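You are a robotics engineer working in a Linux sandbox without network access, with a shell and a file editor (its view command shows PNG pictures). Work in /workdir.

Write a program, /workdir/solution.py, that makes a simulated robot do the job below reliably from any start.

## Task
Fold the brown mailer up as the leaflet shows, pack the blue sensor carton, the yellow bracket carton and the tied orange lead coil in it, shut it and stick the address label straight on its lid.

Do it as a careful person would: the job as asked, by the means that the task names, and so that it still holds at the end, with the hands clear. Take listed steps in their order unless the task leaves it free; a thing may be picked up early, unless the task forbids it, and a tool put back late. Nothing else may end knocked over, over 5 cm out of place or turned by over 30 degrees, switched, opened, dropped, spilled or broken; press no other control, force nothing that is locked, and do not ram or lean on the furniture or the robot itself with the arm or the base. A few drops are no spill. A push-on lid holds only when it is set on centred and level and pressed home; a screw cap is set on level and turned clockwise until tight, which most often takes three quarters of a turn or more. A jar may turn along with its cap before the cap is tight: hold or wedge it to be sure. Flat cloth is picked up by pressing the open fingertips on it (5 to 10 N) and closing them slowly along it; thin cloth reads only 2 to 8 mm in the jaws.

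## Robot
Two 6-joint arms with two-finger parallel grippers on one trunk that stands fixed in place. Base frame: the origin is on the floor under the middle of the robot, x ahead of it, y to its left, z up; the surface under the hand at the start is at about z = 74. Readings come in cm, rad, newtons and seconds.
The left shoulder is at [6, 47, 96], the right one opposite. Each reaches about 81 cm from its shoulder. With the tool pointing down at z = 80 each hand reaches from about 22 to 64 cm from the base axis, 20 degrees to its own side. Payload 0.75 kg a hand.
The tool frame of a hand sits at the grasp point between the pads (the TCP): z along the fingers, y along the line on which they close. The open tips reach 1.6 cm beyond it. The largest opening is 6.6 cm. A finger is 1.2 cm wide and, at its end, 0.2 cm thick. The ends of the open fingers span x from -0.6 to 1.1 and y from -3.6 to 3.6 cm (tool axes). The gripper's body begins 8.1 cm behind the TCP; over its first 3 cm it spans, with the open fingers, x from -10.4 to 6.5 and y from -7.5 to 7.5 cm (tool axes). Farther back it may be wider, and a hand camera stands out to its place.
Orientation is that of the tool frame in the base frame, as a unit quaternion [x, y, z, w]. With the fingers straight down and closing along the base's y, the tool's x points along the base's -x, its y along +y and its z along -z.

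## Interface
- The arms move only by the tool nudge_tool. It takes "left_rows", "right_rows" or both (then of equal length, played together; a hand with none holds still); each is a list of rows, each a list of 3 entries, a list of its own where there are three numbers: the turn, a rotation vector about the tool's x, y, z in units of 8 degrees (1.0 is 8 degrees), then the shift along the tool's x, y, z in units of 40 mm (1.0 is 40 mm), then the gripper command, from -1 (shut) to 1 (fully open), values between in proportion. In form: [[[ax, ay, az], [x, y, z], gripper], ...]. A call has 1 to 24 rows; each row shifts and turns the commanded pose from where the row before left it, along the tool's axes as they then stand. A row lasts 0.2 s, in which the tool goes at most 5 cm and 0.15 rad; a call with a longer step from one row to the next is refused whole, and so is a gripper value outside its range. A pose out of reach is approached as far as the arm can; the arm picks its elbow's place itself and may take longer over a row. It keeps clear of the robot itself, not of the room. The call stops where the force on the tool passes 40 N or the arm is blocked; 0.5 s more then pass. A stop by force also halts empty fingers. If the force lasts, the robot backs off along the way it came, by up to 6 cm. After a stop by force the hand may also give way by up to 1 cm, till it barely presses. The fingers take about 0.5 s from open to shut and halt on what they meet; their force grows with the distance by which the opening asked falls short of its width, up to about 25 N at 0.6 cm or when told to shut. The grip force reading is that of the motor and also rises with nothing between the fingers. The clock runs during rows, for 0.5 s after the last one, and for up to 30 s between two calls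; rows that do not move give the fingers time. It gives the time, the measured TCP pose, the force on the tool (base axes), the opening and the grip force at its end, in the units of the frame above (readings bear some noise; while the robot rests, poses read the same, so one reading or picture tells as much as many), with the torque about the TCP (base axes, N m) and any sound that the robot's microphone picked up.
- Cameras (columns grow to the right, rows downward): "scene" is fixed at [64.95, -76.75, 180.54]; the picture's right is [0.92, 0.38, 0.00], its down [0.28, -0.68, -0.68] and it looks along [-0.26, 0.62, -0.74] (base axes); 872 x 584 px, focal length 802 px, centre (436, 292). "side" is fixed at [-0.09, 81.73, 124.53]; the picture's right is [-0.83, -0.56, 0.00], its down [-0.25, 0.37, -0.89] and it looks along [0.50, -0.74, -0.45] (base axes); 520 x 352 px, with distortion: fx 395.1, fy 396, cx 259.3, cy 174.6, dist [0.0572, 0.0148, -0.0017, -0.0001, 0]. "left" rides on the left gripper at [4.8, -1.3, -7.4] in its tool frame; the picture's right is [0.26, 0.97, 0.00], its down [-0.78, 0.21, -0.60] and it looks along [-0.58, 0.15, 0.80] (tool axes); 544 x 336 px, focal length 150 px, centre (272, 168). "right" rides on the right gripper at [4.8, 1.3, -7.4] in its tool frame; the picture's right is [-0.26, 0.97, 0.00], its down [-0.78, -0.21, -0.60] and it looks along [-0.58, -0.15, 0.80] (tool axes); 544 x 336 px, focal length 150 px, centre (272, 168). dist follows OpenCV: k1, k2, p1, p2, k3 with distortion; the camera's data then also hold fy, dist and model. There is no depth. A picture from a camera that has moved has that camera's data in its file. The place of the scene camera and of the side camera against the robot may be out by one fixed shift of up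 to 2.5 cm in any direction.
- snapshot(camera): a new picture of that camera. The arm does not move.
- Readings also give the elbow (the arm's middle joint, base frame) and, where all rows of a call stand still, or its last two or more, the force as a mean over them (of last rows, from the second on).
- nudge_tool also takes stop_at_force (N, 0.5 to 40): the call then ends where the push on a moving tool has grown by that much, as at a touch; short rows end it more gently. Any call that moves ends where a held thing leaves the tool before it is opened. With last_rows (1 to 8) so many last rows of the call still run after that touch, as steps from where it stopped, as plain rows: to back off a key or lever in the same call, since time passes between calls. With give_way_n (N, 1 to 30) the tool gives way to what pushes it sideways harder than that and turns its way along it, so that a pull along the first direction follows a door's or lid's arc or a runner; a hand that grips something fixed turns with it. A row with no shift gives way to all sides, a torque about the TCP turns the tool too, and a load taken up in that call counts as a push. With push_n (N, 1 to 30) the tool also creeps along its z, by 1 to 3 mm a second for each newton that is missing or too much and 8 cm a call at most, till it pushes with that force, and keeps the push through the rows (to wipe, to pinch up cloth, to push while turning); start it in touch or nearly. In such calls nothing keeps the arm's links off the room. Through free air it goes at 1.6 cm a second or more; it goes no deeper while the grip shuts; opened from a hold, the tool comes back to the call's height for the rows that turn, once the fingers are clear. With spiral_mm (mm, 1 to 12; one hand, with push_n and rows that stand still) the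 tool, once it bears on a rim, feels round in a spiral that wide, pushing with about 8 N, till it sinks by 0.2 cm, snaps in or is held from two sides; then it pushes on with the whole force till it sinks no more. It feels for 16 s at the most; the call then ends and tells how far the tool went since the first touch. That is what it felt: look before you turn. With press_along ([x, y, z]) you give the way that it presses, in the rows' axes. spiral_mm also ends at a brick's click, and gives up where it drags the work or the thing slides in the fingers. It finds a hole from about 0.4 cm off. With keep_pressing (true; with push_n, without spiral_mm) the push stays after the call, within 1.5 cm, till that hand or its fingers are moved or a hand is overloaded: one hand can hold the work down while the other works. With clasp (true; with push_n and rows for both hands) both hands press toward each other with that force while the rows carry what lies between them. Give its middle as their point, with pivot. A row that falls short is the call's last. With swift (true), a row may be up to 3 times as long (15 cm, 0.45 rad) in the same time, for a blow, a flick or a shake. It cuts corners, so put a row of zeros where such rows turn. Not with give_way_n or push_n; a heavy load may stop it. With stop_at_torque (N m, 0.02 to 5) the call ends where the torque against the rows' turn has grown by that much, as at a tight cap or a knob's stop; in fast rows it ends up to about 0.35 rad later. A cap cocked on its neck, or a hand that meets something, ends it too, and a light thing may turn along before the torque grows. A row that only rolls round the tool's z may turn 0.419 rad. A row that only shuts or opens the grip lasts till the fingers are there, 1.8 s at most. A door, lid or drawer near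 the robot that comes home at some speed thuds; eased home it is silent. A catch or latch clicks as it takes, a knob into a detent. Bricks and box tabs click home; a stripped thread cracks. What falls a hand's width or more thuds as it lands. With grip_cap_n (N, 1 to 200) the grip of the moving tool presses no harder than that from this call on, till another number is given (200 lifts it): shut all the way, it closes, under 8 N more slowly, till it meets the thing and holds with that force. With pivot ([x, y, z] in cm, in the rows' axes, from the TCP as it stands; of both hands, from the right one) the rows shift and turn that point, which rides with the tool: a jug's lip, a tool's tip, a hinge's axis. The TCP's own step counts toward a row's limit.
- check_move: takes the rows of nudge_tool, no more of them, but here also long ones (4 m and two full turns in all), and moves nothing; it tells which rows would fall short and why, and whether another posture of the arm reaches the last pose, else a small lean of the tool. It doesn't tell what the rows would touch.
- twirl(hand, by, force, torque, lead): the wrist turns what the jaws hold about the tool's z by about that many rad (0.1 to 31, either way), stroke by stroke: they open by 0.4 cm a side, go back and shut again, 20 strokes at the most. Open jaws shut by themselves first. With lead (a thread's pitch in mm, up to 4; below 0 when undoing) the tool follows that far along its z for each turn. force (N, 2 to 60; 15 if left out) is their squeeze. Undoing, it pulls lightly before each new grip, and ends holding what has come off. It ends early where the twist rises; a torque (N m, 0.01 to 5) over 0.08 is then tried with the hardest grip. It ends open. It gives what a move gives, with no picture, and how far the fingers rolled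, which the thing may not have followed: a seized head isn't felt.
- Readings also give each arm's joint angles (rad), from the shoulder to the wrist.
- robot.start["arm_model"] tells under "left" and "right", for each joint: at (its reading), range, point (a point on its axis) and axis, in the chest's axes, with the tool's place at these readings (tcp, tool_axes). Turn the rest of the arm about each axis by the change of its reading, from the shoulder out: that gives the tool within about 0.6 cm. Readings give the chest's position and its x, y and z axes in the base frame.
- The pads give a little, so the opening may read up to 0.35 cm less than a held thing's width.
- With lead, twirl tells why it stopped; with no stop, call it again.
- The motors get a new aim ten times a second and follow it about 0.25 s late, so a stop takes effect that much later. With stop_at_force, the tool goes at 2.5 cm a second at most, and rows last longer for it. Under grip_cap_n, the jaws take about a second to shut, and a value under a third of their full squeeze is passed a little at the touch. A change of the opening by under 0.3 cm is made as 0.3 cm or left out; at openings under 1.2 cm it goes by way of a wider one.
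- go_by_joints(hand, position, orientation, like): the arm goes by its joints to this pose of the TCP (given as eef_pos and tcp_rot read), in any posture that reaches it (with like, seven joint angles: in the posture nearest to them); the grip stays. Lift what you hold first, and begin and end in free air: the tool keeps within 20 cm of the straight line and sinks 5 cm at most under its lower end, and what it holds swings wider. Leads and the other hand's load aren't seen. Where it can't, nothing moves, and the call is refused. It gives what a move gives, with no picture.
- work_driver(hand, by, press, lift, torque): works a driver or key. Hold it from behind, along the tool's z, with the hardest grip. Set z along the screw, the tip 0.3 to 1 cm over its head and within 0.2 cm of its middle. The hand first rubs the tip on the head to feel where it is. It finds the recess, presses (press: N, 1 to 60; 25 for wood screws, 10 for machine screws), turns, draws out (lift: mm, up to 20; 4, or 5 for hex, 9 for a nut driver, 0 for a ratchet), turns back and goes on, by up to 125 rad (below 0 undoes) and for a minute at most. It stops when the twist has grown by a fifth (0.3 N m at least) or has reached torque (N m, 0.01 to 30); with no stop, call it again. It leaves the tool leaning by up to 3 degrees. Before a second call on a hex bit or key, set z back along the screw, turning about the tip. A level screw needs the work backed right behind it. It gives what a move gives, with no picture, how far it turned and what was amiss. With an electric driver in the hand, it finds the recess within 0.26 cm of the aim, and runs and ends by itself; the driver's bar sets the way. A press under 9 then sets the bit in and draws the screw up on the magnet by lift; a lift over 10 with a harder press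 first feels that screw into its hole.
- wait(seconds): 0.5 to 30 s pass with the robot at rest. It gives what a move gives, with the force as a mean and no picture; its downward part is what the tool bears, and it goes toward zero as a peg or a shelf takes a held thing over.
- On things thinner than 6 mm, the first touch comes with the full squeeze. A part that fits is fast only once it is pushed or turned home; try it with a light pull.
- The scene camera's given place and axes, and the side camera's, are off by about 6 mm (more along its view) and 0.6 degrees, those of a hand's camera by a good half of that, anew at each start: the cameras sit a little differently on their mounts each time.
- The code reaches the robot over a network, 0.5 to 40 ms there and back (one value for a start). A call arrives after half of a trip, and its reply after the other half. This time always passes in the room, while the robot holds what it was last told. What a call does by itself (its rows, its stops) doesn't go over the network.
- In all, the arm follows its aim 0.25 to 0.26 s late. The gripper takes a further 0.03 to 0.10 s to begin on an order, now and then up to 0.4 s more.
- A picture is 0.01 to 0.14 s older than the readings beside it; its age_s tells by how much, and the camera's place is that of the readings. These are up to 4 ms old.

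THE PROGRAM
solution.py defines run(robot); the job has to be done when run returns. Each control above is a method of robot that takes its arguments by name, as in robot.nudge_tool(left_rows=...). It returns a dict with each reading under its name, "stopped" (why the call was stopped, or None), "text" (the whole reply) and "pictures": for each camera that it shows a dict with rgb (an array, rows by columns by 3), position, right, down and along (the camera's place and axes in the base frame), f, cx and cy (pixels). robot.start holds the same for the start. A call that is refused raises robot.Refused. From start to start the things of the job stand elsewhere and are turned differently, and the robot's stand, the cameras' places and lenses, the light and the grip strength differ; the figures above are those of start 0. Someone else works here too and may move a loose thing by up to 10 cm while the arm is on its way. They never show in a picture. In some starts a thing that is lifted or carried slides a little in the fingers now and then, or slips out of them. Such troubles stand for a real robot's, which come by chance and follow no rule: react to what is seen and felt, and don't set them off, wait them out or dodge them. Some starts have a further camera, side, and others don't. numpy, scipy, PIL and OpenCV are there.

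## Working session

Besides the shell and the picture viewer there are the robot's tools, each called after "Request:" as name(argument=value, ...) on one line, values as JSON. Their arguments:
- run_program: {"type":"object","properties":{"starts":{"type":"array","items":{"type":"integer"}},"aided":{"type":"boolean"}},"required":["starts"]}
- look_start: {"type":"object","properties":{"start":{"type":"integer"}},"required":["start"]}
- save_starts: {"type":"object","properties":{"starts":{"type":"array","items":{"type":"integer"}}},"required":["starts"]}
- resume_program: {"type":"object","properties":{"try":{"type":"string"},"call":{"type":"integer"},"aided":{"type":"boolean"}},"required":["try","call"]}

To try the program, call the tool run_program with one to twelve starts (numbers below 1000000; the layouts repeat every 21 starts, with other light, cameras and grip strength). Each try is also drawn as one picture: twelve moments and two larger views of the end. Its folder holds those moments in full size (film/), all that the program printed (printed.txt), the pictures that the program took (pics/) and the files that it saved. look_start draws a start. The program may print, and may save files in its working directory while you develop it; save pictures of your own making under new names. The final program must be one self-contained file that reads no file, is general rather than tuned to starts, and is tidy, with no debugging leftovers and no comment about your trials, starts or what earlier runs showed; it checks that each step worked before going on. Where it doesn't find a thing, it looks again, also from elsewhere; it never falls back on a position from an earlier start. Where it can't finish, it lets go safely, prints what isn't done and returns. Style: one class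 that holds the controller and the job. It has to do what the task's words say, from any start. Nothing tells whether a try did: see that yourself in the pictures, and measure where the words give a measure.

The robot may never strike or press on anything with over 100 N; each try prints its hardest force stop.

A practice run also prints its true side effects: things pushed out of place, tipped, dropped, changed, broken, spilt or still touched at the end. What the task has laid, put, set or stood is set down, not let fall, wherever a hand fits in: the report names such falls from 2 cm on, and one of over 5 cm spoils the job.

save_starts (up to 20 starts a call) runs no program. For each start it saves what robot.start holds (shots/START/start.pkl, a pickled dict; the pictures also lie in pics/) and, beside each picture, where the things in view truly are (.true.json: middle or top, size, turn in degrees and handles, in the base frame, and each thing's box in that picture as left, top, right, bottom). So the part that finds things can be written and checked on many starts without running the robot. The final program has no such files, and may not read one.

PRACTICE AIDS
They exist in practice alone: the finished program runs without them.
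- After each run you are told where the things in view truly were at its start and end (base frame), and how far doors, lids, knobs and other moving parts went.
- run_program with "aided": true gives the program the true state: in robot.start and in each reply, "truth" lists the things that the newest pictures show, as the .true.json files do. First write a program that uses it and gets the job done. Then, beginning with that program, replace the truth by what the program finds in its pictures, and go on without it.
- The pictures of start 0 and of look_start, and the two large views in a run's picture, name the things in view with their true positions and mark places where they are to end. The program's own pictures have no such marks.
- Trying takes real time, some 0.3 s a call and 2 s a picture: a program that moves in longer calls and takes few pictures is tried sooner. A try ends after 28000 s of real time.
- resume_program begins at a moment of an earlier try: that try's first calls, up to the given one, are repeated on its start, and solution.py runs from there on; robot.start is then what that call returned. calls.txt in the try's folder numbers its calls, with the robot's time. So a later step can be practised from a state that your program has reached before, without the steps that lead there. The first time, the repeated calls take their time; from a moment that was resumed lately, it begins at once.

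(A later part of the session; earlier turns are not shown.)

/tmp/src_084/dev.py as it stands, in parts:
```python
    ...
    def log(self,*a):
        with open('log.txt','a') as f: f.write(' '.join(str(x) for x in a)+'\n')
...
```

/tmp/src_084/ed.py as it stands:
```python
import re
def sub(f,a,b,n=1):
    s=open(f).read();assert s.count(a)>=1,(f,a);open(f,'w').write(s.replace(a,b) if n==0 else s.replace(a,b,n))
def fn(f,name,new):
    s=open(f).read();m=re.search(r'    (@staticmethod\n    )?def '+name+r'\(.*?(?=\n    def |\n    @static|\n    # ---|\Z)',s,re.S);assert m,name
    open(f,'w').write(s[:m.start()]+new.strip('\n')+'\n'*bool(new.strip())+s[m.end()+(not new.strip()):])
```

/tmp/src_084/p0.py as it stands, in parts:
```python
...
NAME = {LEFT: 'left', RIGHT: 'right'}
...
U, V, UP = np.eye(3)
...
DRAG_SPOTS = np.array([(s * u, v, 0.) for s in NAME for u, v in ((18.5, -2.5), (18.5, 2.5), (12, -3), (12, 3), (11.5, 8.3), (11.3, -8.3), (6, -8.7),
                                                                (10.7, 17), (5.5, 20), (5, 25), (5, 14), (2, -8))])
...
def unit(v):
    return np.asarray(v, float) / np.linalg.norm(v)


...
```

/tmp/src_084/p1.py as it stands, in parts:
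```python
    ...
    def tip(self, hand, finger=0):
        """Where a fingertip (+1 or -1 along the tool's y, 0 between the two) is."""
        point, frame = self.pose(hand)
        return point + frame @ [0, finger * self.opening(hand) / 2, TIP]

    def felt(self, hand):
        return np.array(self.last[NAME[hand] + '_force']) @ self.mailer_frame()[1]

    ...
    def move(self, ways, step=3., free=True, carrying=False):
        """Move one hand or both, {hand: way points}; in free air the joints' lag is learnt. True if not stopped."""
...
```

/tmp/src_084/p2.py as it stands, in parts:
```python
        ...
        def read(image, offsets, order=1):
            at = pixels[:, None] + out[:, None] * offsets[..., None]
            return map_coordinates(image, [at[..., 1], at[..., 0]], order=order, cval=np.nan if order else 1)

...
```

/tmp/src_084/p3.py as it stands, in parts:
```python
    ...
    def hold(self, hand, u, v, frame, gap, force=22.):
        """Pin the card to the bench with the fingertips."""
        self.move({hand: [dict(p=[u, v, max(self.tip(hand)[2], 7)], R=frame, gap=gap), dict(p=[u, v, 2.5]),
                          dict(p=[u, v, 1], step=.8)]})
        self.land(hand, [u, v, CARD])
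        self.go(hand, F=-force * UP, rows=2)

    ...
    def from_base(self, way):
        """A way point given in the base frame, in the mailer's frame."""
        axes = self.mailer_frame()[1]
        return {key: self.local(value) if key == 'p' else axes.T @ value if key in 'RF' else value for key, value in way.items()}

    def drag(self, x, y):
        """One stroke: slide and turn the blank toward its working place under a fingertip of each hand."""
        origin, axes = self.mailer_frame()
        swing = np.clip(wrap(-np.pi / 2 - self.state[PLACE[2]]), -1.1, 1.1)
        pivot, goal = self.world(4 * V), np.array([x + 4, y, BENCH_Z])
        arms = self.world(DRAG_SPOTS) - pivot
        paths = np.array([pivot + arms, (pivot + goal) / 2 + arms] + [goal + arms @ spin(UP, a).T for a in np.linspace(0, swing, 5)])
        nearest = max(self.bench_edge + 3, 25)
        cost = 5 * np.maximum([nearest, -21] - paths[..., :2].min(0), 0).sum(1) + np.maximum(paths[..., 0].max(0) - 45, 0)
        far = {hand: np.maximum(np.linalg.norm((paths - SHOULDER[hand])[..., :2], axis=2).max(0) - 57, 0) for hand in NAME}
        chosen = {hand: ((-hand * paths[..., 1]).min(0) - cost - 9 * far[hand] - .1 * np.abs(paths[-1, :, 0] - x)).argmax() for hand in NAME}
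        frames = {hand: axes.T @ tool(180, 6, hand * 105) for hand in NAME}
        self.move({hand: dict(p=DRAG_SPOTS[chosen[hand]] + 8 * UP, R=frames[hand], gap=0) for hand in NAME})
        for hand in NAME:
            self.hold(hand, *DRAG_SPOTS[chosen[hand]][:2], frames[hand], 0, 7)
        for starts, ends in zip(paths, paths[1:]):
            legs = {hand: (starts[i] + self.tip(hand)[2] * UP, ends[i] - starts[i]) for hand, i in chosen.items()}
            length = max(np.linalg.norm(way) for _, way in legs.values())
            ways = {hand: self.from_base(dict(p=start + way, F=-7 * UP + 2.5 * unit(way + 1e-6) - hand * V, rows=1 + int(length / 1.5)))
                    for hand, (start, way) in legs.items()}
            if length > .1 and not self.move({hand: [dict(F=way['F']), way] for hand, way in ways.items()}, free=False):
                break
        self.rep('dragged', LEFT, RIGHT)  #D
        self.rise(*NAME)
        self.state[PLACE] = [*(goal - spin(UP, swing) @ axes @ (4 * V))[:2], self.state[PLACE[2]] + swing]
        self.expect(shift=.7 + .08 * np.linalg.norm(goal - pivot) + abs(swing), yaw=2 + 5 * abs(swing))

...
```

View /workdir/v/s.png

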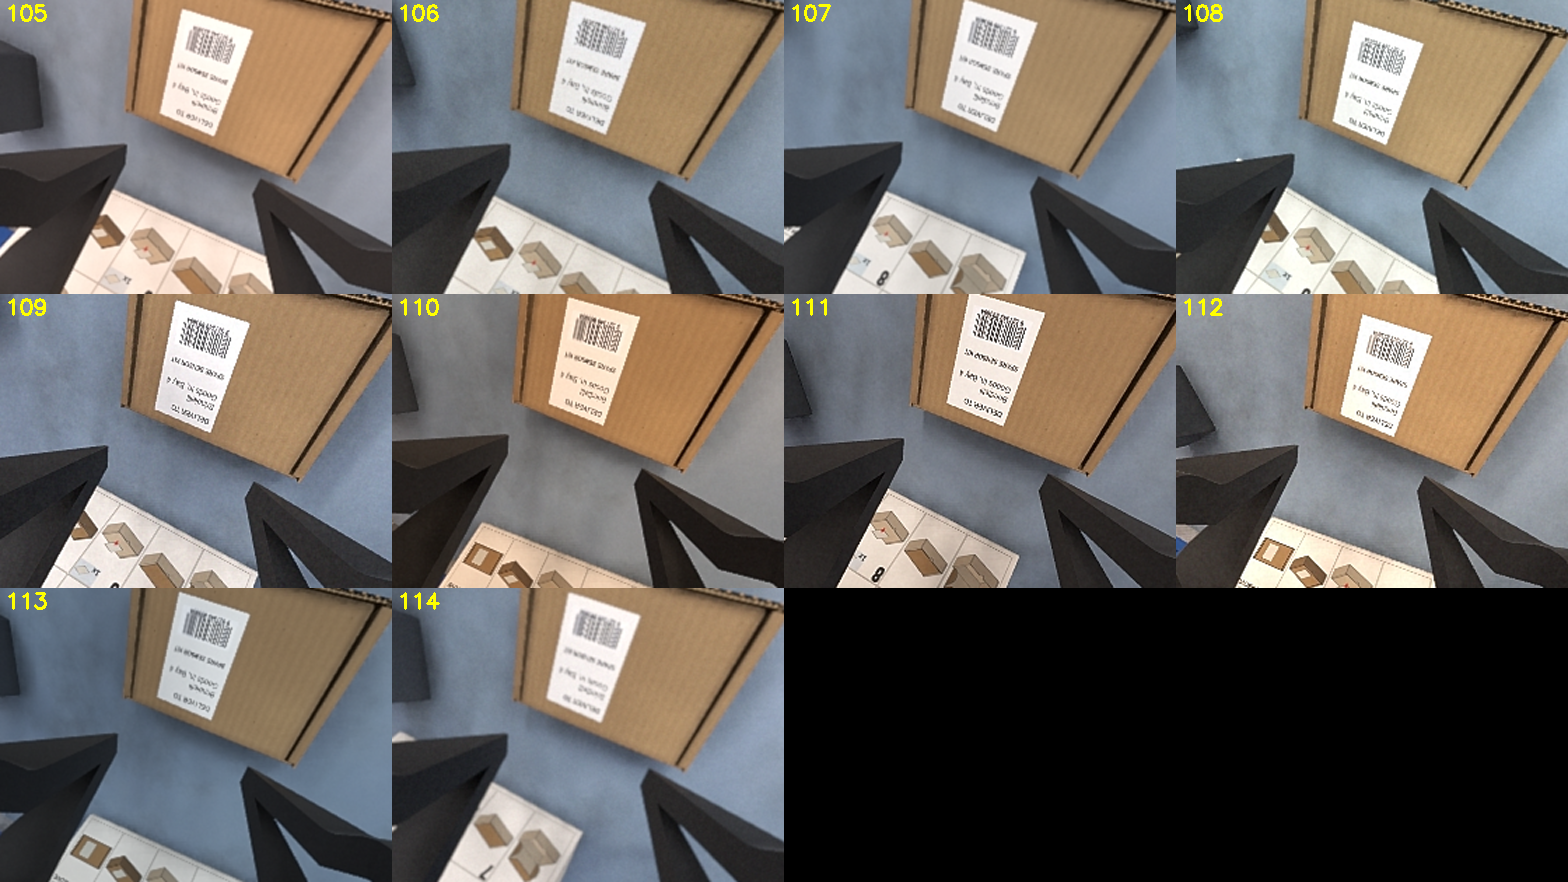

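```bash
cd /workdir/runs; head -5 084_start108/calls.txt; grep -n -i "stop\|force" 084_start108/calls.txt | head -20; ls 084_start108/pics | sed -n '20,60p' | tr '\n' ' '; ls 084_start108/film
```

```text
1 1.8 s nudge_tool
2 1.8 s snapshot
3 1.8 s snapshot
4 5.4 s nudge_tool
5 5.4 s snapshot
010_right.png 013_left.json 013_left.png 014_right.json 014_right.png 016_left.json 016_left.png 017_right.json 017_right.png 020_left.json 020_left.png 021_right.json 021_right.png 027_left.json 027_left.png 033_left.json 033_left.png 052_left.json 052_left.png 057_left.json 057_left.png 073_left.json 073_left.png 078_left.json 078_left.png 094_left.json 094_left.png 097_left.json 097_left.png 098_right.json 098_right.png 117_left.json 117_left.png 118_right.json 118_right.png 121_left.json 121_left.png 122_right.json 122_right.png 140_left.json 140_left.png 00_0s.png
01_39s.png
02_77s.png
03_104s.png
04_154s.png
05_214s.png
06_299s.png
07_441s.png
08_613s.png
09_720s.png
10_846s.png
11_942s.png
```

View /workdir/runs/084_start108/film.png

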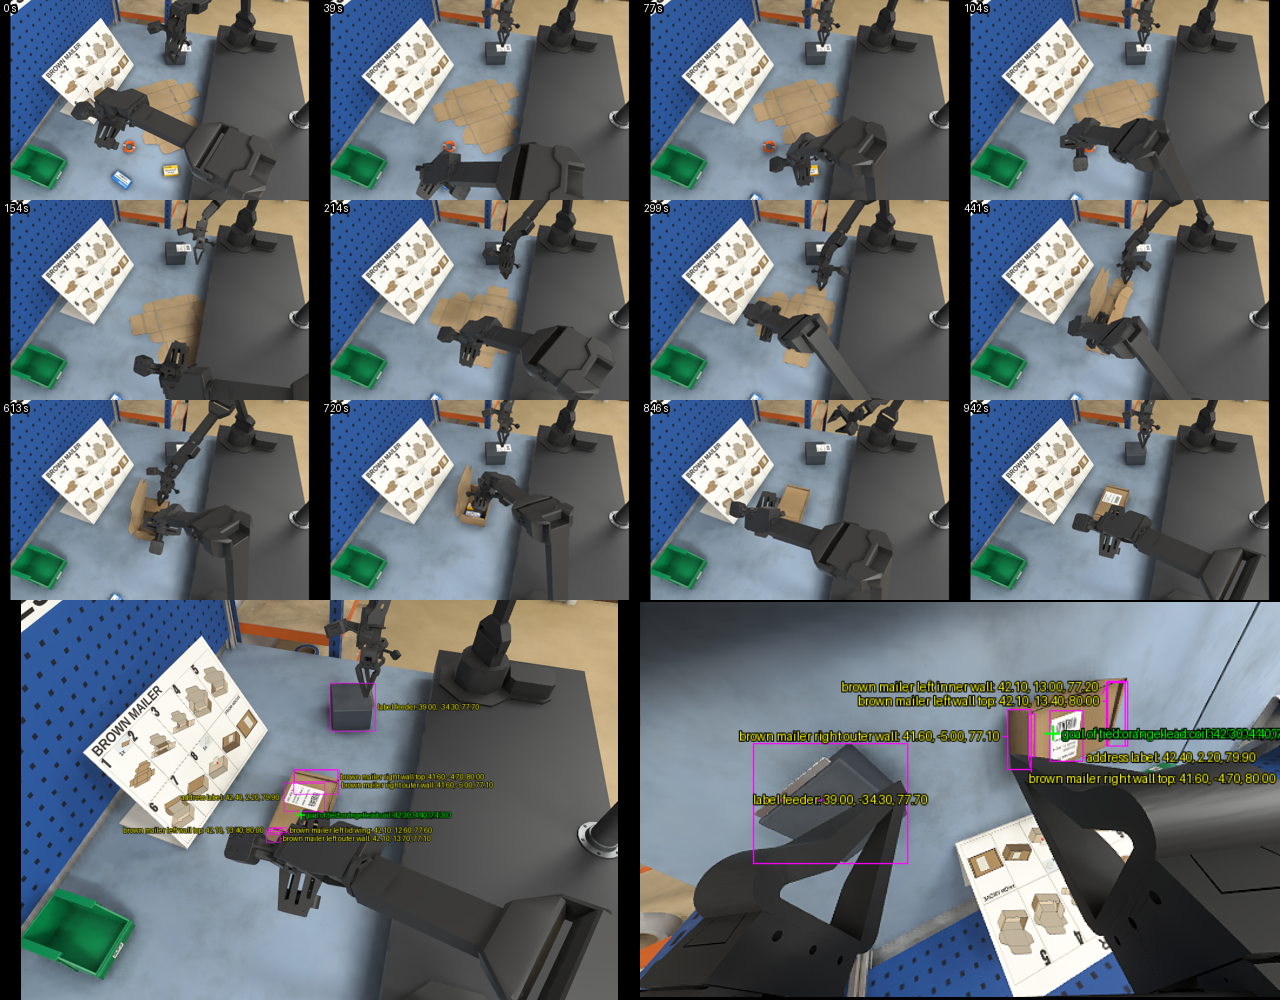

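```bash
cd /workdir; cat /tmp/r.py; python3 /tmp/r.py 083_start52 99 111 | cut -c1-330; python3 /tmp/r.py 083_start45 88 102 | cut -c1-330
```

```text
import pickle,sys,glob
f=open(glob.glob(f'/workdir/runs/{sys.argv[1]}*')[0]+'/rec.pkl','rb');a,b=int(sys.argv[2]),int(sys.argv[3])
while 1:
    try:n,name,kw,o=pickle.load(f)
    except EOFError:break
    if a<=n<=b:
        print(n,name,{k:(len(v) if isinstance(v,list) else v) for k,v in kw.items()},*[(k[:1]+k.split('_')[-1][:5],v) for k,v in o.items() if k.split('_',1)[-1] in('eef_pos','force') and (k.split('_')[0]+'_rows' in kw)],o.get('stopped') and o['stopped'][:90],[(k,v) for k,v in o.items() if 'reach' in k])
99 nudge_tool {'left_rows': 5, 'right_rows': 5} ('lpos', [24.95, 31.83, 83.8]) ('lforce', [0.2, -0.2, 1.0]) ('rpos', [31.85, -2.48, 84.23]) ('rforce', [-3.0, -4.1, -0.4]) None []
100 nudge_tool {'left_rows': 5} ('lpos', [25.16, 31.99, 76.9]) ('lforce', [-0.3, -1.0, 1.4]) None []
101 nudge_tool {'left_rows': 3} ('lpos', [25.34, 31.9, 76.02]) ('lforce', [-1.1, 0.3, 1.3]) None []
102 nudge_tool {'left_rows': 2} ('lpos', [25.35, 31.9, 75.99]) ('lforce', [0.7, -1.2, -1.0]) None []
103 nudge_tool {'right_rows': 5} ('rpos', [32.2, -2.47, 77.07]) ('rforce', [-0.7, -1.3, 1.6]) None []
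104 nudge_tool {'right_rows': 3} ('rpos', [32.24, -2.43, 76.07]) ('rforce', [-1.3, -1.6, 3.5]) None []
105 nudge_tool {'right_rows': 1} ('rpos', [32.27, -2.39, 76.05]) ('rforce', [-1.5, -3.9, 9.9]) None []
106 nudge_tool {'right_rows': 2} ('rpos', [32.26, -2.39, 76.05]) ('rforce', [-3.4, -1.7, 7.2]) None []
107 nudge_tool {'left_rows': 4, 'right_rows': 4} ('lpos', [29.29, 32.22, 75.99]) ('lforce', [-2.9, 0.1, 1.3]) ('rpos', [36.78, -3.53, 76.09]) ('rforce', [-4.6, -2.7, 3.8]) None []
108 nudge_tool {'left_rows': 4, 'right_rows': 4} ('lpos', [32.87, 31.63, 75.99]) ('lforce', [-3.3, 0.8, 1.6]) ('rpos', [40.47, -4.41, 76.12]) ('rforce', [-5.6, -4.1, 3.7]) None []
109 nudge_tool {'left_rows': 5, 'right_rows': 5} ('lpos', [38.48, 32.05, 75.72]) ('lforce', [-3.9, 0.2, 1.9]) ('rpos', [36.45, -4.04, 76.07]) ('rforce', [6.1, 3.8, 5.0]) None []
110 nudge_tool {'left_rows': 5, 'right_rows': 5} ('lpos', [40.09, 31.19, 75.75]) ('lforce', [1.8, -1.6, 4.6]) ('rpos', [34.2, -3.77, 76.28]) ('rforce', [-3.1, -3.4, 1.3]) stopped in row 5 (left hand): the force on the tool passed its limit at 48 N (the readings []
111 nudge_tool {'left_rows': 6, 'right_rows': 6} ('lpos', [40.32, 32.04, 84.72]) ('lforce', [0.3, -0.8, -3.1]) ('rpos', [34.59, -4.38, 84.91]) ('rforce', [1.1, 2.7, -2.0]) None []
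88 nudge_tool {'left_rows': 5, 'right_rows': 5} ('lpos', [30.72, 23.13, 83.78]) ('lforce', [-2.4, 3.3, 1.3]) ('rpos', [41.21, -11.88, 83.6]) ('rforce', [-3.1, -4.0, 0.9]) None []
89 nudge_tool {'left_rows': 5} ('lpos', [30.73, 22.91, 76.84]) ('lforce', [0.7, -1.0, 1.7]) None []
90 nudge_tool {'left_rows': 3} ('lpos', [30.78, 23.24, 76.01]) ('lforce', [-4.6, 4.4, 15.8]) None []
91 nudge_tool {'left_rows': 2} ('lpos', [30.78, 23.24, 76.01]) ('lforce', [-0.2, -2.6, 10.5]) None []
92 nudge_tool {'right_rows': 5} ('rpos', [41.53, -12.0, 76.69]) ('rforce', [-0.2, 0.9, 0.8]) None []
93 nudge_tool {'right_rows': 3} ('rpos', [41.42, -12.12, 75.73]) ('rforce', [-2.1, -1.2, 5.6]) None []
94 nudge_tool {'right_rows': 2} ('rpos', [41.45, -12.1, 75.72]) ('rforce', [-2.2, -2.8, 12.9]) None []
95 nudge_tool {'right_rows': 2} ('rpos', [41.45, -12.1, 75.72]) ('rforce', [0.2, 1.1, 10.5]) None []
96 nudge_tool {'left_rows': 4, 'right_rows': 4} ('lpos', [29.33, 26.84, 75.99]) ('lforce', [2.9, -4.1, 5.2]) ('rpos', [39.62, -8.33, 75.72]) ('rforce', [-1.7, -5.8, 6.7]) None []
97 nudge_tool {'left_rows': 4, 'right_rows': 4} ('lpos', [27.65, 30.23, 76.01]) ('lforce', [3.5, -5.0, 3.6]) ('rpos', [38.2, -4.83, 75.68]) ('rforce', [-1.9, -5.6, 3.6]) None []
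98 nudge_tool {'left_rows': 5, 'right_rows': 5} ('lpos', [33.68, 32.01, 76.05]) ('lforce', [-3.6, 1.0, 1.3]) ('rpos', [34.44, -5.1, 75.66]) ('rforce', [5.8, 2.1, 6.2]) None []
99 nudge_tool {'left_rows': 5, 'right_rows': 5} ('lpos', [39.5, 31.94, 75.85]) ('lforce', [-3.4, 0.8, 0.5]) ('rpos', [30.6, -4.19, 75.63]) ('rforce', [5.2, 3.1, 5.3]) None []
100 nudge_tool {'left_rows': 5, 'right_rows': 5} ('lpos', [44.15, 30.4, 75.74]) ('lforce', [-15.5, 5.4, 16.5]) ('rpos', [26.37, -2.04, 75.62]) ('rforce', [0.5, 1.1, 2.5]) None []
101 nudge_tool {'left_rows': 5, 'right_rows': 5} ('lpos', [46.42, 28.8, 75.79]) ('lforce', [4.5, -3.4, 1.4]) ('rpos', [24.94, -0.66, 75.58]) ('rforce', [-0.1, 4.7, 2.0]) stopped in row 5 (left hand): the force on the tool passed its limit at 40 N (the readings [('right hand out of reach, approached as far as the arm can', "row 5
102 nudge_tool {'left_rows': 6, 'right_rows': 6} ('lpos', [46.63, 30.28, 84.6]) ('lforce', [-0.3, 0.4, -1.8]) ('rpos', [26.06, -2.03, 84.91]) ('rforce', [-0.3, 0.3, -1.2]) None []
```

```bash
cd /workdir/src; cat xj.py mk.py; cat > /tmp/e1.py <<'E'
exec(open('/workdir/src/ed.py').read())
sub('p3.py',"""        for hand in NAME:
            self.hold(hand, *DRAG_SPOTS[chosen[hand]][:2], frames[hand], 0, 7)
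        for starts, ends in zip(paths, paths[1:]):
            legs = {hand: (starts[i] + self.tip(hand)[2] * UP, ends[i] - starts[i]) for hand, i in chosen.items()}
            length = max(np.linalg.norm(way) for _, way in legs.values())
            ways = {hand: self.from_base(dict(p=start + way, F=-7 * UP + 2.5 * unit(way + 1e-6) - hand * V, rows=1 + int(length / 1.5)))
                    for hand, (start, way) in legs.items()}
            if length > .1 and not self.move({hand: [dict(F=way['F']), way] for hand, way in ways.items()}, free=False):
                break
""","""        for hand in NAME:
            self.hold(hand, *DRAG_SPOTS[chosen[hand]][:2], frames[hand], 0, 9)
        for starts, ends in zip(paths, paths[1:]):
            legs, ways = {hand: ends[i] - starts[i] for hand, i in chosen.items()}, {}
            length = max(map(np.linalg.norm, legs.values()))
            for hand, leg in legs.items():
                press = np.clip(.7 * (9 - self.felt(hand)[2]) - self.force[hand][2], 7, 22)
                way = self.from_base(dict(p=ends[chosen[hand]] + self.tip(hand)[2] * UP, F=3 * unit(leg + 1e-6) - hand * V - press * UP))
                ways[hand] = [dict(F=way['F']), dict(way, rows=1 + int(length / 1.5))]
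            if length > .1 and not self.move(ways, free=False) or max(np.linalg.norm(self.felt(hand)[:2]) for hand in NAME) > 20:
                break
            self.log('   leg', *[(round(-self.force[h][2]), self.felt(h).round(), self.tip(h)[2].round(2)) for h in NAME])  #D
""")
E
python3 /tmp/e1.py; python3 mk.py xj.py:3
```

```text
def experiment(b,upto=UPTO):
    for i,(what,step) in list(enumerate(b.steps()))[getattr(b,'stage',0):upto]:
        b.log('##',i,what);b.quiet=i>9;step();b.stage=i+1;b.ck('s%d'%(i+1))
    if upto>12:
        for h in NAME: b.withdraw(h)
        b.log('DONE')
# mk.py exp.py[:upto] [run_prefix ckname]
import sys,glob,base64,zlib,pickle
src=''.join(open(f).read() for f in sorted(glob.glob('/workdir/src/p[0-9].py')))+open('/workdir/src/dev.py').read()
res='';x,_,upto=sys.argv[1].partition(':')
if len(sys.argv)>2:
    f=glob.glob(f'/workdir/runs/{sys.argv[2]}*/ck_{sys.argv[3]}.pkl')[0];raw=open(f,'rb').read();res=base64.b64encode(zlib.compress(raw)).decode();print(f,'call',pickle.loads(raw)[0],len(res))
open('/workdir/solution.py','w').write(src+f'RESUME={res!r}\nUPTO={upto or 13}\n'+open(x).read())
compile(open('/workdir/solution.py').read(),'s','exec')
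```

Request:
run_program(starts=[108,45,52,21,50,24], aided=true)

```text
start 108: the program ran to its end; ended at 223 s after 163 calls; force stops 1, the hardest at 52 N; side effects: none; picture: runs/085_start108/film.png
truly, at the start (base frame, cm): brown mailer middle [41.2, -1.1, 74.1], turned 37.0 degrees; blue sensor carton middle [43.8, 39.7, 74.9], turned -19.0 degrees; brown mailer inside top [40.9, -0.8, 74.3], turned 37.0 degrees; yellow bracket carton middle [26.4, 31.4, 74.9], turned -159.0 degrees; tied orange lead coil middle [45.8, 26.0, 74.8], turned -19.0 degrees; address label middle [34.9, -35.6, 81.5], turned -73.0 degrees; brown mailer left outer wall middle [31.3, -8.4, 74.1], turned to -0.0 degrees (shut 90.0, open 0.0); brown mailer left wall top middle [28.7, -10.3, 74.1], turned to 0.0 degrees (shut 90.0, open 0.0); brown mailer left front ear middle [37.0, -14.7, 74.1], turned to -0.0 degrees (shut 90.0, open 0.0); brown mailer left inner wall middle [26.2, -12.2, 74.1], turned to 0.0 degrees (shut 90.0, open 0.0); brown mailer left back ear middle [26.9, -1.2, 74.1], turned to 0.0 degrees (shut 90.0, open 0.0); brown mailer right lid wing middle [39.3, 18.8, 74.1], turned to 0.0 degrees (shut 90.0, open 0.0); brown mailer front wall middle [46.2, -7.9, 74.1], turned to 0.0 degrees (shut 90.0, open 0.0); brown mailer back wall middle [36.0, 5.8, 74.1], turned to -0.0 degrees (shut 90.0, open 0.0); brown mailer right back ear middle [45.4, 12.5, 74.1], turned to 0.0 degrees (shut 90.0, open 0.0); brown mailer left lid wing middle [22.7, 6.5, 74.1], turned to 0.0 degrees (shut 90.0, open 0.0)
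truly, at the end (base frame, cm): brown mailer middle [31.7, 9.2, 74.2], turned -89.0 degrees; blue sensor carton middle [43.6, 48.8, 74.9], turned 73.0 degrees; brown mailer inside top [32.1, 9.2, 74.3], turned -89.0 degrees; yellow bracket carton middle [33.2, 48.7, 74.9], turned 73.0 degrees; tied orange lead coil middle [45.3, 59.1, 74.8], turned 88.0 degrees; address label middle [34.9, -35.6, 81.5], turned -73.0 degrees; brown mailer right inner wall middle [32.1, -9.4, 74.2], turned to 0.1 degrees (shut 90.0, open 0.0); brown mailer left inner wall middle [31.3, 27.9, 74.1], turned to 0.1 degrees (shut 90.0, open 0.0); brown mailer right wall top middle [32.0, -6.3, 74.2], turned to -0.1 degrees (shut 90.0, open 0.0); brown mailer left wall top middle [31.4, 24.7, 74.2], turned to -0.1 degrees (shut 90.0, open 0.0); brown mailer left outer wall middle [31.5, 21.5, 74.2], turned to -0.0 degrees (shut 90.0, open 0.0); brown mailer right outer wall middle [32.0, -3.0, 74.2], turned to 0.0 degrees (shut 90.0, open 0.0); brown mailer left back ear middle [39.9, 20.9, 74.2], turned to 0.0 degrees (shut 90.0, open 0.0); brown mailer right back ear middle [40.4, -2.1, 74.2], turned to 0.3 degrees (shut 90.0, open 0.0); brown mailer right front ear middle [23.5, -2.4, 74.2], turned to 0.7 degrees (shut 90.0, open 0.0); brown mailer left front ear middle [23.1, 20.5, 74.2], turned to 0.3 degrees (shut 90.0, open 0.0)
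truly, parts that move: brown mailer left outer wall turns from 90 (shut) to 0 (open) degrees: -0 at the start, -0.1 to 0.1 on the way, -0 at the end; brown mailer left wall top turns from 90 (shut) to 0 (open) degrees: 0 at the start, -0.2 to 0 on the way, -0.1 at the end; brown mailer left front ear turns from 90 (shut) to 0 (open) degrees: -0 at the start, -0 to 0.3 on the way, 0.3 at the end; brown mailer left inner wall turns from 90 (shut) to 0 (open) degrees: 0 at the start, 0 to 0.2 on the way, 0.1 at the end; brown mailer left back ear turns from 90 (shut) to 0 (open) degrees: 0 at the start, -0.1 to 0 on the way, 0 at the end; brown mailer right lid wing turns from 90 (shut) to 0 (open) degrees: 0 at the start, 0 to 0.1 on the way, 0.1 at the end; brown mailer front wall turns from 90 (shut) to 0 (open) degrees: 0 at the start, 0 to 0 on the way, 0 at the end; brown mailer back wall turns from 90 (shut) to 0 (open) degrees: -0 at the start, -0 to -0 on the way, -0 at the end

start 45: the program ran to its end; ended at 211 s after 155 calls; force stops 1, the hardest at 49 N; side effects: none; picture: runs/085_start45/film.png
truly, at the start (base frame, cm): brown mailer middle [41.2, -1.1, 74.1], turned 37.0 degrees; blue sensor carton middle [43.8, 39.7, 74.9], turned -19.0 degrees; brown mailer inside top [40.9, -0.8, 74.3], turned 37.0 degrees; yellow bracket carton middle [26.4, 31.4, 74.9], turned -159.0 degrees; tied orange lead coil middle [45.8, 26.0, 74.8], turned -19.0 degrees; address label middle [34.9, -35.6, 81.5], turned -73.0 degrees; brown mailer right lid wing middle [39.3, 18.8, 74.1], turned to 0.0 degrees (shut 90.0, open 0.0); brown mailer right back ear middle [45.4, 12.5, 74.1], turned to 0.0 degrees (shut 90.0, open 0.0);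 brown mailer left wall top middle [28.7, -10.3, 74.1], turned to 0.0 degrees (shut 90.0, open 0.0); brown mailer left outer wall middle [31.3, -8.4, 74.1], turned to -0.0 degrees (shut 90.0, open 0.0); brown mailer left inner wall middle [26.2, -12.2, 74.1], turned to 0.0 degrees (shut 90.0, open 0.0); brown mailer left back ear middle [26.9, -1.2, 74.1], turned to 0.0 degrees (shut 90.0, open 0.0); brown mailer tuck flap middle [26.3, 19.0, 74.1], turned to -0.0 degrees (shut 90.0, open 0.0); brown mailer left front ear middle [37.0, -14.7, 74.1], turned to -0.0 degrees (shut 90.0, open 0.0); brown mailer lid middle [31.1, 12.5, 74.1], turned to -0.0 degrees (shut 90.0, open 0.0); brown mailer right inner wall middle [56.1, 10.1, 74.1], turned to 0.0 degrees (shut 90.0, open 0.0)
truly, at the end (base frame, cm): brown mailer middle [31.7, 8.7, 74.2], turned -88.0 degrees; blue sensor carton middle [43.8, 48.7, 74.9], turned 72.0 degrees; brown mailer inside top [32.1, 8.8, 74.3], turned -88.0 degrees; yellow bracket carton middle [33.5, 48.6, 74.9], turned 72.0 degrees; tied orange lead coil middle [46.0, 59.2, 74.8], turned 117.0 degrees; address label middle [34.9, -35.6, 81.5], turned -73.0 degrees; brown mailer right inner wall middle [32.4, -9.9, 74.2], turned to 0.2 degrees (shut 90.0, open 0.0); brown mailer left inner wall middle [30.9, 27.4, 74.2], turned to 0.1 degrees (shut 90.0, open 0.0); brown mailer right wall top middle [32.3, -6.7, 74.2], turned to -0.2 degrees (shut 90.0, open 0.0); brown mailer left wall top middle [31.0, 24.2, 74.2], turned to -0.1 degrees (shut 90.0, open 0.0); brown mailer right outer wall middle [32.2, -3.5, 74.2], turned to 0.0 degrees (shut 90.0, open 0.0); brown mailer left outer wall middle [31.1, 21.0, 74.2], turned to 0.0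 degrees (shut 90.0, open 0.0); brown mailer left back ear middle [39.6, 20.6, 74.2], turned to 0.4 degrees (shut 90.0, open 0.0); brown mailer right back ear middle [40.5, -2.4, 74.2], turned to 0.3 degrees (shut 90.0, open 0.0); brown mailer right front ear middle [23.7, -3.1, 74.2], turned to 0.1 degrees (shut 90.0, open 0.0); brown mailer left front ear middle [22.8, 19.9, 74.2], turned to 0.3 degrees (shut 90.0, open 0.0)
truly, parts that move: brown mailer right lid wing turns from 90 (shut) to 0 (open) degrees: 0 at the start, 0 to 0.4 on the way, 0.4 at the end; brown mailer right back ear turns from 90 (shut) to 0 (open) degrees: 0 at the start, 0 to 0.3 on the way, 0.3 at the end; brown mailer left wall top turns from 90 (shut) to 0 (open) degrees: 0 at the start, -0.1 to 0 on the way, -0.1 at the end; brown mailer left outer wall turns from 90 (shut) to 0 (open) degrees: -0 at the start, -0.1 to 0.2 on the way, 0 at the end; brown mailer left inner wall turns from 90 (shut) to 0 (open) degrees: 0 at the start, 0 to 0.2 on the way, 0.1 at the end; brown mailer left back ear turns from 90 (shut) to 0 (open) degrees: 0 at the start, 0 to 0.4 on the way, 0.4 at the end; brown mailer tuck flap turns from 90 (shut) to 0 (open) degrees: -0 at the start, -0 to 0.5 on the way, 0.5 at the end; brown mailer left front ear turns from 90 (shut) to 0 (open) degrees: -0 at the start, -0 to 0.3 on the way, 0.3 at the end

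start 52: the program ran to its end; ended at 176 s after 140 calls; force stops 1, the hardest at 40 N; side effects: none; picture: runs/085_start52/film.png
truly, at the start (base frame, cm): brown mailer middle [40.4, 5.2, 74.1], turned 86.0 degrees; blue sensor carton middle [60.1, 41.3, 74.9], turned -38.0 degrees; brown mailer inside top [40.0, 5.2, 74.3], turned 86.0 degrees; yellow bracket carton middle [45.6, 39.3, 74.9], turned -128.0 degrees; tied orange lead coil middle [53.1, 30.8, 74.8], turned 115.0 degrees; address label middle [50.1, -38.3, 81.5], turned -68.0 degrees; brown mailer right inner wall middle [41.8, 23.8, 74.1], turned to 0.0 degrees (shut 90.0, open 0.0); brown mailer right wall top middle [41.6, 20.7, 74.1], turned to 0.0 degrees (shut 90.0, open 0.0); brown mailer left back ear middle [31.1, -5.6, 74.1], turned to 0.0 degrees (shut 90.0, open 0.0); brown mailer left lid wing middle [22.6, -3.8, 74.1], turned to 0.0 degrees (shut 90.0, open 0.0); brown mailer right back ear middle [32.9, 17.3, 74.1], turned to 0.0 degrees (shut 90.0, open 0.0); brown mailer right outer wall middle [41.3, 17.4, 74.1], turned to -0.0 degrees (shut 90.0, open 0.0); brown mailer back wall middle [31.9, 5.9, 74.1], turned to -0.0 degrees (shut 90.0, open 0.0); brown mailer left outer wall middle [39.5, -7.0, 74.1], turned to -0.0 degrees (shut 90.0, open 0.0); brown mailer lid middle [23.5, 6.5, 74.1], turned to -0.0 degrees (shut 90.0, open 0.0); brown mailer left wall top middle [39.2, -10.2, 74.1], turned to 0.0 degrees (shut 90.0, open 0.0)
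truly, at the end (base frame, cm): brown mailer middle [32.2, 8.8, 74.2], turned -87.0 degrees; blue sensor carton middle [60.1, 41.3, 74.9], turned -38.0 degrees; brown mailer inside top [32.6, 8.9, 74.3], turned -87.0 degrees; yellow bracket carton middle [45.3, 50.1, 74.9], turned -110.0 degrees; tied orange lead coil middle [34.9, 48.3, 74.8], turned -124.0 degrees; address label middle [50.1, -38.3, 81.5], turned -68.0 degrees; brown mailer right inner wall middle [33.2, -9.8, 74.2], turned to 0.1 degrees (shut 90.0, open 0.0); brown mailer right wall top middle [33.0, -6.6, 74.2], turned to -0.1 degrees (shut 90.0, open 0.0); brown mailer left inner wall middle [31.3, 27.5, 74.2], turned to 0.1 degrees (shut 90.0, open 0.0); brown mailer left wall top middle [31.4, 24.3, 74.2], turned to -0.1 degrees (shut 90.0, open 0.0); brown mailer right outer wall middle [32.9, -3.4, 74.2], turned to 0.0 degrees (shut 90.0, open 0.0); brown mailer left outer wall middle [31.6, 21.1, 74.2], turned to -0.0 degrees (shut 90.0, open 0.0); brown mailer left back ear middle [40.0, 20.7, 74.2], turned to 0.4 degrees (shut 90.0, open 0.0); brown mailer right back ear middle [41.2, -2.2, 74.2], turned to 0.2 degrees (shut 90.0, open 0.0); brown mailer right front ear middle [24.4, -3.1, 74.2], turned to 0.5 degrees (shut 90.0, open 0.0); brown mailer left front ear middle [23.2, 19.9, 74.2], turned to 0.1 degrees (shut 90.0, open 0.0)
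truly, parts that move: brown mailer right inner wall turns from 90 (shut) to 0 (open) degrees: 0 at the start, 0 to 0.2 on the way, 0.1 at the end; brown mailer right wall top turns from 90 (shut) to 0 (open) degrees: 0 at the start, -0.2 to 0.3 on the way, -0.1 at the end; brown mailer left back ear turns from 90 (shut) to 0 (open) degrees: 0 at the start, 0 to 0.4 on the way, 0.4 at the end; brown mailer left lid wing turns from 90 (shut) to 0 (open) degrees: 0 at the start, -0.1 to 0.2 on the way, 0 at the end; brown mailer right back ear turns from 90 (shut) to 0 (open) degrees: 0 at the start, -0.1 to 0.2 on the way, 0.2 at the end; brown mailer right outer wall turns from 90 (shut) to 0 (open) degrees: -0 at the start, -0 to 0.2 on the way, 0 at the end; brown mailer back wall turns from 90 (shut) to 0 (open) degrees: -0 at the start, -0 to -0 on the way, 0 at the end; brown mailer left outer wall turns from 90 (shut) to 0 (open) degrees: -0 at the start, -0.1 to 0.1 on the way, -0 at the end

start 21: the program ran to its end; ended at 154 s after 121 calls; force stops 0; side effects: none; picture: runs/085_start21/film.png
truly, at the start (base frame, cm): brown mailer middle [39.3, -3.3, 74.1], turned 66.0 degrees; blue sensor carton middle [28.4, 40.9, 74.9], turned 141.0 degrees; brown mailer inside top [38.9, -3.1, 74.3], turned 66.0 degrees; yellow bracket carton middle [53.1, 37.7, 74.9], turned 143.0 degrees; tied orange lead coil middle [55.0, 24.0, 74.8], turned -75.0 degrees; address label middle [43.2, -31.8, 81.5], turned -99.0 degrees; brown mailer back wall middle [31.5, 0.2, 74.1], turned to -0.0 degrees (shut 90.0, open 0.0); brown mailer left back ear middle [26.9, -10.3, 74.1], turned to 0.0 degrees (shut 90.0, open 0.0); brown mailer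 lid middle [23.8, 3.6, 74.1], turned to -0.0 degrees (shut 90.0, open 0.0); brown mailer left lid wing middle [19.5, -5.8, 74.1], turned to 0.0 degrees (shut 90.0, open 0.0); brown mailer left outer wall middle [34.3, -14.5, 74.1], turned to -0.0 degrees (shut 90.0, open 0.0); brown mailer left wall top middle [33.0, -17.4, 74.1], turned to 0.0 degrees (shut 90.0, open 0.0); brown mailer right lid wing middle [27.9, 13.1, 74.1], turned to 0.0 degrees (shut 90.0, open 0.0); brown mailer tuck flap middle [16.5, 6.9, 74.1], turned to -0.0 degrees (shut 90.0, open 0.0); brown mailer right back ear middle [36.3, 10.6, 74.1], turned to 0.0 degrees (shut 90.0, open 0.0); brown mailer left inner wall middle [31.7, -20.3, 74.1], turned to 0.0 degrees (shut 90.0, open 0.0)
truly, at the end (base frame, cm): brown mailer middle [32.1, 9.2, 74.2], turned -89.0 degrees; blue sensor carton middle [28.4, 40.9, 74.9], turned 141.0 degrees; brown mailer inside top [32.5, 9.2, 74.3], turned -89.0 degrees; yellow bracket carton middle [53.1, 37.7, 74.9], turned 143.0 degrees; tied orange lead coil middle [50.0, 48.5, 74.8], turned 43.0 degrees; address label middle [43.2, -31.8, 81.5], turned -99.0 degrees; brown mailer left inner wall middle [31.9, 27.8, 74.2], turned to 0.1 degrees (shut 90.0, open 0.0); brown mailer right inner wall middle [32.3, -9.5, 74.1], turned to 0.1 degrees (shut 90.0, open 0.0); brown mailer left wall top middle [31.9, 24.7, 74.2], turned to -0.1 degrees (shut 90.0, open 0.0); brown mailer right wall top middle [32.3, -6.3, 74.2], turned to -0.1 degrees (shut 90.0, open 0.0); brown mailer left outer wall middle [32.0, 21.4, 74.2], turned to 0.0 degrees (shut 90.0, open 0.0); brown mailer right outer wall middle [32.2, -3.1, 74.2], turned to 0.0 degrees (shut 90.0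, open 0.0); brown mailer left back ear middle [40.4, 20.7, 74.2], turned to 0.0 degrees (shut 90.0, open 0.0); brown mailer right back ear middle [40.6, -2.2, 74.2], turned to 0.4 degrees (shut 90.0, open 0.0); brown mailer left front ear middle [23.6, 20.6, 74.2], turned to 0.5 degrees (shut 90.0, open 0.0); brown mailer right front ear middle [23.8, -2.4, 74.2], turned to 0.3 degrees (shut 90.0, open 0.0)
truly, parts that move: brown mailer back wall turns from 90 (shut) to 0 (open) degrees: -0 at the start, -0.1 to -0 on the way, -0 at the end; brown mailer left back ear turns from 90 (shut) to 0 (open) degrees: 0 at the start, -0.1 to 0.4 on the way, 0 at the end; brown mailer lid turns from 90 (shut) to 0 (open) degrees: -0 at the start, -0 to -0 on the way, 0 at the end; brown mailer left lid wing turns from 90 (shut) to 0 (open) degrees: 0 at the start, 0 to 0.9 on the way, 0.9 at the end; brown mailer left outer wall turns from 90 (shut) to 0 (open) degrees: -0 at the start, -0 to 0.1 on the way, 0 at the end; brown mailer left wall top turns from 90 (shut) to 0 (open) degrees: 0 at the start, -0.2 to 0 on the way, -0.1 at the end; brown mailer right lid wing turns from 90 (shut) to 0 (open) degrees: 0 at the start, -0.1 to 0.4 on the way, 0.4 at the end; brown mailer tuck flap turns from 90 (shut) to 0 (open) degrees: -0 at the start, -0 to 0.4 on the way, 0.4 at the end

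start 50: the program ran to its end; ended at 206 s after 157 calls; force stops 0; side effects: none; picture: runs/085_start50/film.png
truly, at the start (base frame, cm): brown mailer middle [43.7, 4.2, 74.1], turned 131.0 degrees; blue sensor carton middle [34.3, 42.3, 74.9], turned -66.0 degrees; brown mailer inside top [43.4, 3.9, 74.3], turned 131.0 degrees; yellow bracket carton middle [37.7, 27.5, 74.9], turned 40.0 degrees; tied orange lead coil middle [60.7, 24.9, 74.8], turned -113.0 degrees; address label middle [46.5, -34.1, 81.5], turned -91.0 degrees; brown mailer lid middle [30.9, -6.9, 74.1], turned to -0.0 degrees (shut 90.0, open 0.0); brown mailer right lid wing middle [24.0, 0.9, 74.1], turned to 0.0 degrees (shut 90.0, open 0.0); brown mailer tuck flap middle [24.8, -12.1, 74.1], turned to -0.0 degrees (shut 90.0, open 0.0); brown mailer right front ear middle [42.6, 18.4, 74.1], turned to -0.0 degrees (shut 90.0, open 0.0); brown mailer right inner wall middle [31.5, 18.3, 74.1], turned to 0.0 degrees (shut 90.0, open 0.0); brown mailer back wall middle [37.2, -1.4, 74.1], turned to -0.0 degrees (shut 90.0, open 0.0); brown mailer right wall top middle [33.6, 15.9, 74.1], turned to 0.0 degrees (shut 90.0, open 0.0); brown mailer right back ear middle [29.8, 7.4, 74.1], turned to 0.0 degrees (shut 90.0, open 0.0); brown mailer right outer wall middle [35.7, 13.5, 74.1], turned to -0.0 degrees (shut 90.0, open 0.0); brown mailer left lid wing middle [37.5, -14.7, 74.1], turned to 0.0 degrees (shut 90.0, open 0.0)
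truly, at the end (base frame, cm): brown mailer middle [36.1, 9.1, 74.2], turned -90.0 degrees; blue sensor carton middle [38.7, 48.3, 74.9], turned -110.0 degrees; brown mailer inside top [36.5, 9.1, 74.3], turned -90.0 degrees; yellow bracket carton middle [49.7, 48.6, 74.9], turned -110.0 degrees; tied orange lead coil middle [46.9, 59.0, 74.8], turned 3.0 degrees; address label middle [46.5, -34.1, 81.5], turned -91.0 degrees; brown mailer right inner wall middle [36.1, -9.5, 74.2], turned to 0.1 degrees (shut 90.0, open 0.0); brown mailer left inner wall middle [36.2, 27.8, 74.2], turned to 0.1 degrees (shut 90.0, open 0.0); brown mailer left wall top middle [36.2, 24.6, 74.2], turned to -0.1 degrees (shut 90.0, open 0.0); brown mailer right wall top middle [36.1, -6.4, 74.2], turned to -0.1 degrees (shut 90.0, open 0.0); brown mailer left outer wall middle [36.2, 21.4, 74.2], turned to 0.0 degrees (shut 90.0, open 0.0); brown mailer right outer wall middle [36.1, -3.1, 74.2], turned to 0.0 degrees (shut 90.0, open 0.0); brown mailer left back ear middle [44.6, 20.6, 74.2], turned to 0.3 degrees (shut 90.0, open 0.0); brown mailer right back ear middle [44.5, -2.4, 74.2], turned to 0.1 degrees (shut 90.0, open 0.0); brown mailer left front ear middle [27.7, 20.6, 74.2], turned to 0.1 degrees (shut 90.0, open 0.0); brown mailer right front ear middle [27.7, -2.3, 74.2], turned to 0.1 degrees (shut 90.0, open 0.0)
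truly, parts that move: brown mailer lid turns from 90 (shut) to 0 (open) degrees: -0 at the start, -0.1 to 0.1 on the way, 0.1 at the end; brown mailer right lid wing turns from 90 (shut) to 0 (open) degrees: 0 at the start, 0 to 0.2 on the way, 0.2 at the end; brown mailer tuck flap turns from 90 (shut) to 0 (open) degrees: -0 at the start, -0 to -0 on the way, -0 at the end; brown mailer right front ear turns from 90 (shut) to 0 (open) degrees: -0 at the start, -0.1 to 0.3 on the way, 0.1 at the end; brown mailer right inner wall turns from 90 (shut) to 0 (open) degrees: 0 at the start, 0 to 0.2 on the way, 0.1 at the end; brown mailer back wall turns from 90 (shut) to 0 (open) degrees: -0 at the start, -0 to -0 on the way, 0 at the end; brown mailer right wall top turns from 90 (shut) to 0 (open) degrees: 0 at the start, -0.2 to 0.3 on the way, -0.1 at the end; brown mailer right back ear turns from 90 (shut) to 0 (open) degrees: 0 at the start, -0.1 to 0.2 on the way, 0.1 at the end

start 24: the program ran to its end; ended at 212 s after 154 calls; force stops 1, the hardest at 40 N; side effects: none; picture: runs/085_start24/film.png
truly, at the start (base frame, cm): brown mailer middle [41.2, -1.1, 74.1], turned 37.0 degrees; blue sensor carton middle [43.8, 39.7, 74.9], turned -19.0 degrees; brown mailer inside top [40.9, -0.8, 74.3], turned 37.0 degrees; yellow bracket carton middle [26.4, 31.4, 74.9], turned -159.0 degrees; tied orange lead coil middle [45.8, 26.0, 74.8], turned -19.0 degrees; address label middle [34.9, -35.6, 81.5], turned -73.0 degrees; brown mailer left outer wall middle [31.3, -8.4, 74.1], turned to -0.0 degrees (shut 90.0, open 0.0); brown mailer left back ear middle [26.9, -1.2, 74.1], turned to 0.0 degrees (shut 90.0, open 0.0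); brown mailer left wall top middle [28.7, -10.3, 74.1], turned to 0.0 degrees (shut 90.0, open 0.0); brown mailer left inner wall middle [26.2, -12.2, 74.1], turned to 0.0 degrees (shut 90.0, open 0.0); brown mailer left front ear middle [37.0, -14.7, 74.1], turned to -0.0 degrees (shut 90.0, open 0.0); brown mailer left lid wing middle [22.7, 6.5, 74.1], turned to 0.0 degrees (shut 90.0, open 0.0); brown mailer back wall middle [36.0, 5.8, 74.1], turned to -0.0 degrees (shut 90.0, open 0.0); brown mailer lid middle [31.1, 12.5, 74.1], turned to -0.0 degrees (shut 90.0, open 0.0); brown mailer front wall middle [46.2, -7.9, 74.1], turned to 0.0 degrees (shut 90.0, open 0.0); brown mailer right lid wing middle [39.3, 18.8, 74.1], turned to 0.0 degrees (shut 90.0, open 0.0)
truly, at the end (base frame, cm): brown mailer middle [32.0, 8.9, 74.2], turned -88.0 degrees; blue sensor carton middle [43.7, 48.6, 74.9], turned 72.0 degrees; brown mailer inside top [32.4, 8.9, 74.3], turned -88.0 degrees; yellow bracket carton middle [33.2, 48.5, 74.9], turned 73.0 degrees; tied orange lead coil middle [45.5, 59.2, 74.8], turned 123.0 degrees; address label middle [34.9, -35.6, 81.5], turned -73.0 degrees; brown mailer right inner wall middle [32.7, -9.8, 74.2], turned to 0.2 degrees (shut 90.0, open 0.0); brown mailer left inner wall middle [31.3, 27.5, 74.2], turned to 0.1 degrees (shut 90.0, open 0.0); brown mailer right wall top middle [32.6, -6.6, 74.2], turned to -0.2 degrees (shut 90.0, open 0.0); brown mailer left wall top middle [31.4, 24.3, 74.2], turned to -0.1 degrees (shut 90.0, open 0.0); brown mailer right outer wall middle [32.5, -3.4, 74.2], turned to 0.0 degrees (shut 90.0, open 0.0); brown mailer left outer wall middle [31.5, 21.1, 74.2], turned to 0.0 degrees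 (shut 90.0, open 0.0); brown mailer left back ear middle [40.0, 20.7, 74.2], turned to 0.1 degrees (shut 90.0, open 0.0); brown mailer right back ear middle [40.9, -2.3, 74.2], turned to 0.4 degrees (shut 90.0, open 0.0); brown mailer right front ear middle [24.0, -3.0, 74.2], turned to 0.0 degrees (shut 90.0, open 0.0); brown mailer left front ear middle [23.1, 20.0, 74.2], turned to 0.7 degrees (shut 90.0, open 0.0)
truly, parts that move: brown mailer left outer wall turns from 90 (shut) to 0 (open) degrees: -0 at the start, -0 to 0.1 on the way, 0 at the end; brown mailer left back ear turns from 90 (shut) to 0 (open) degrees: 0 at the start, -0.1 to 0.4 on the way, 0.1 at the end; brown mailer left wall top turns from 90 (shut) to 0 (open) degrees: 0 at the start, -0.2 to 0 on the way, -0.1 at the end; brown mailer left inner wall turns from 90 (shut) to 0 (open) degrees: 0 at the start, 0 to 0.2 on the way, 0.1 at the end; brown mailer left front ear turns from 90 (shut) to 0 (open) degrees: -0 at the start, -0 to 0.7 on the way, 0.7 at the end; brown mailer left lid wing turns from 90 (shut) to 0 (open) degrees: 0 at the start, 0 to 0.4 on the way, 0.4 at the end; brown mailer back wall turns from 90 (shut) to 0 (open) degrees: -0 at the start, -0.1 to -0 on the way, -0 at the end; brown mailer lid turns from 90 (shut) to 0 (open) degrees: -0 at the start, -0 to 0.1 on the way, 0 at the end
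```

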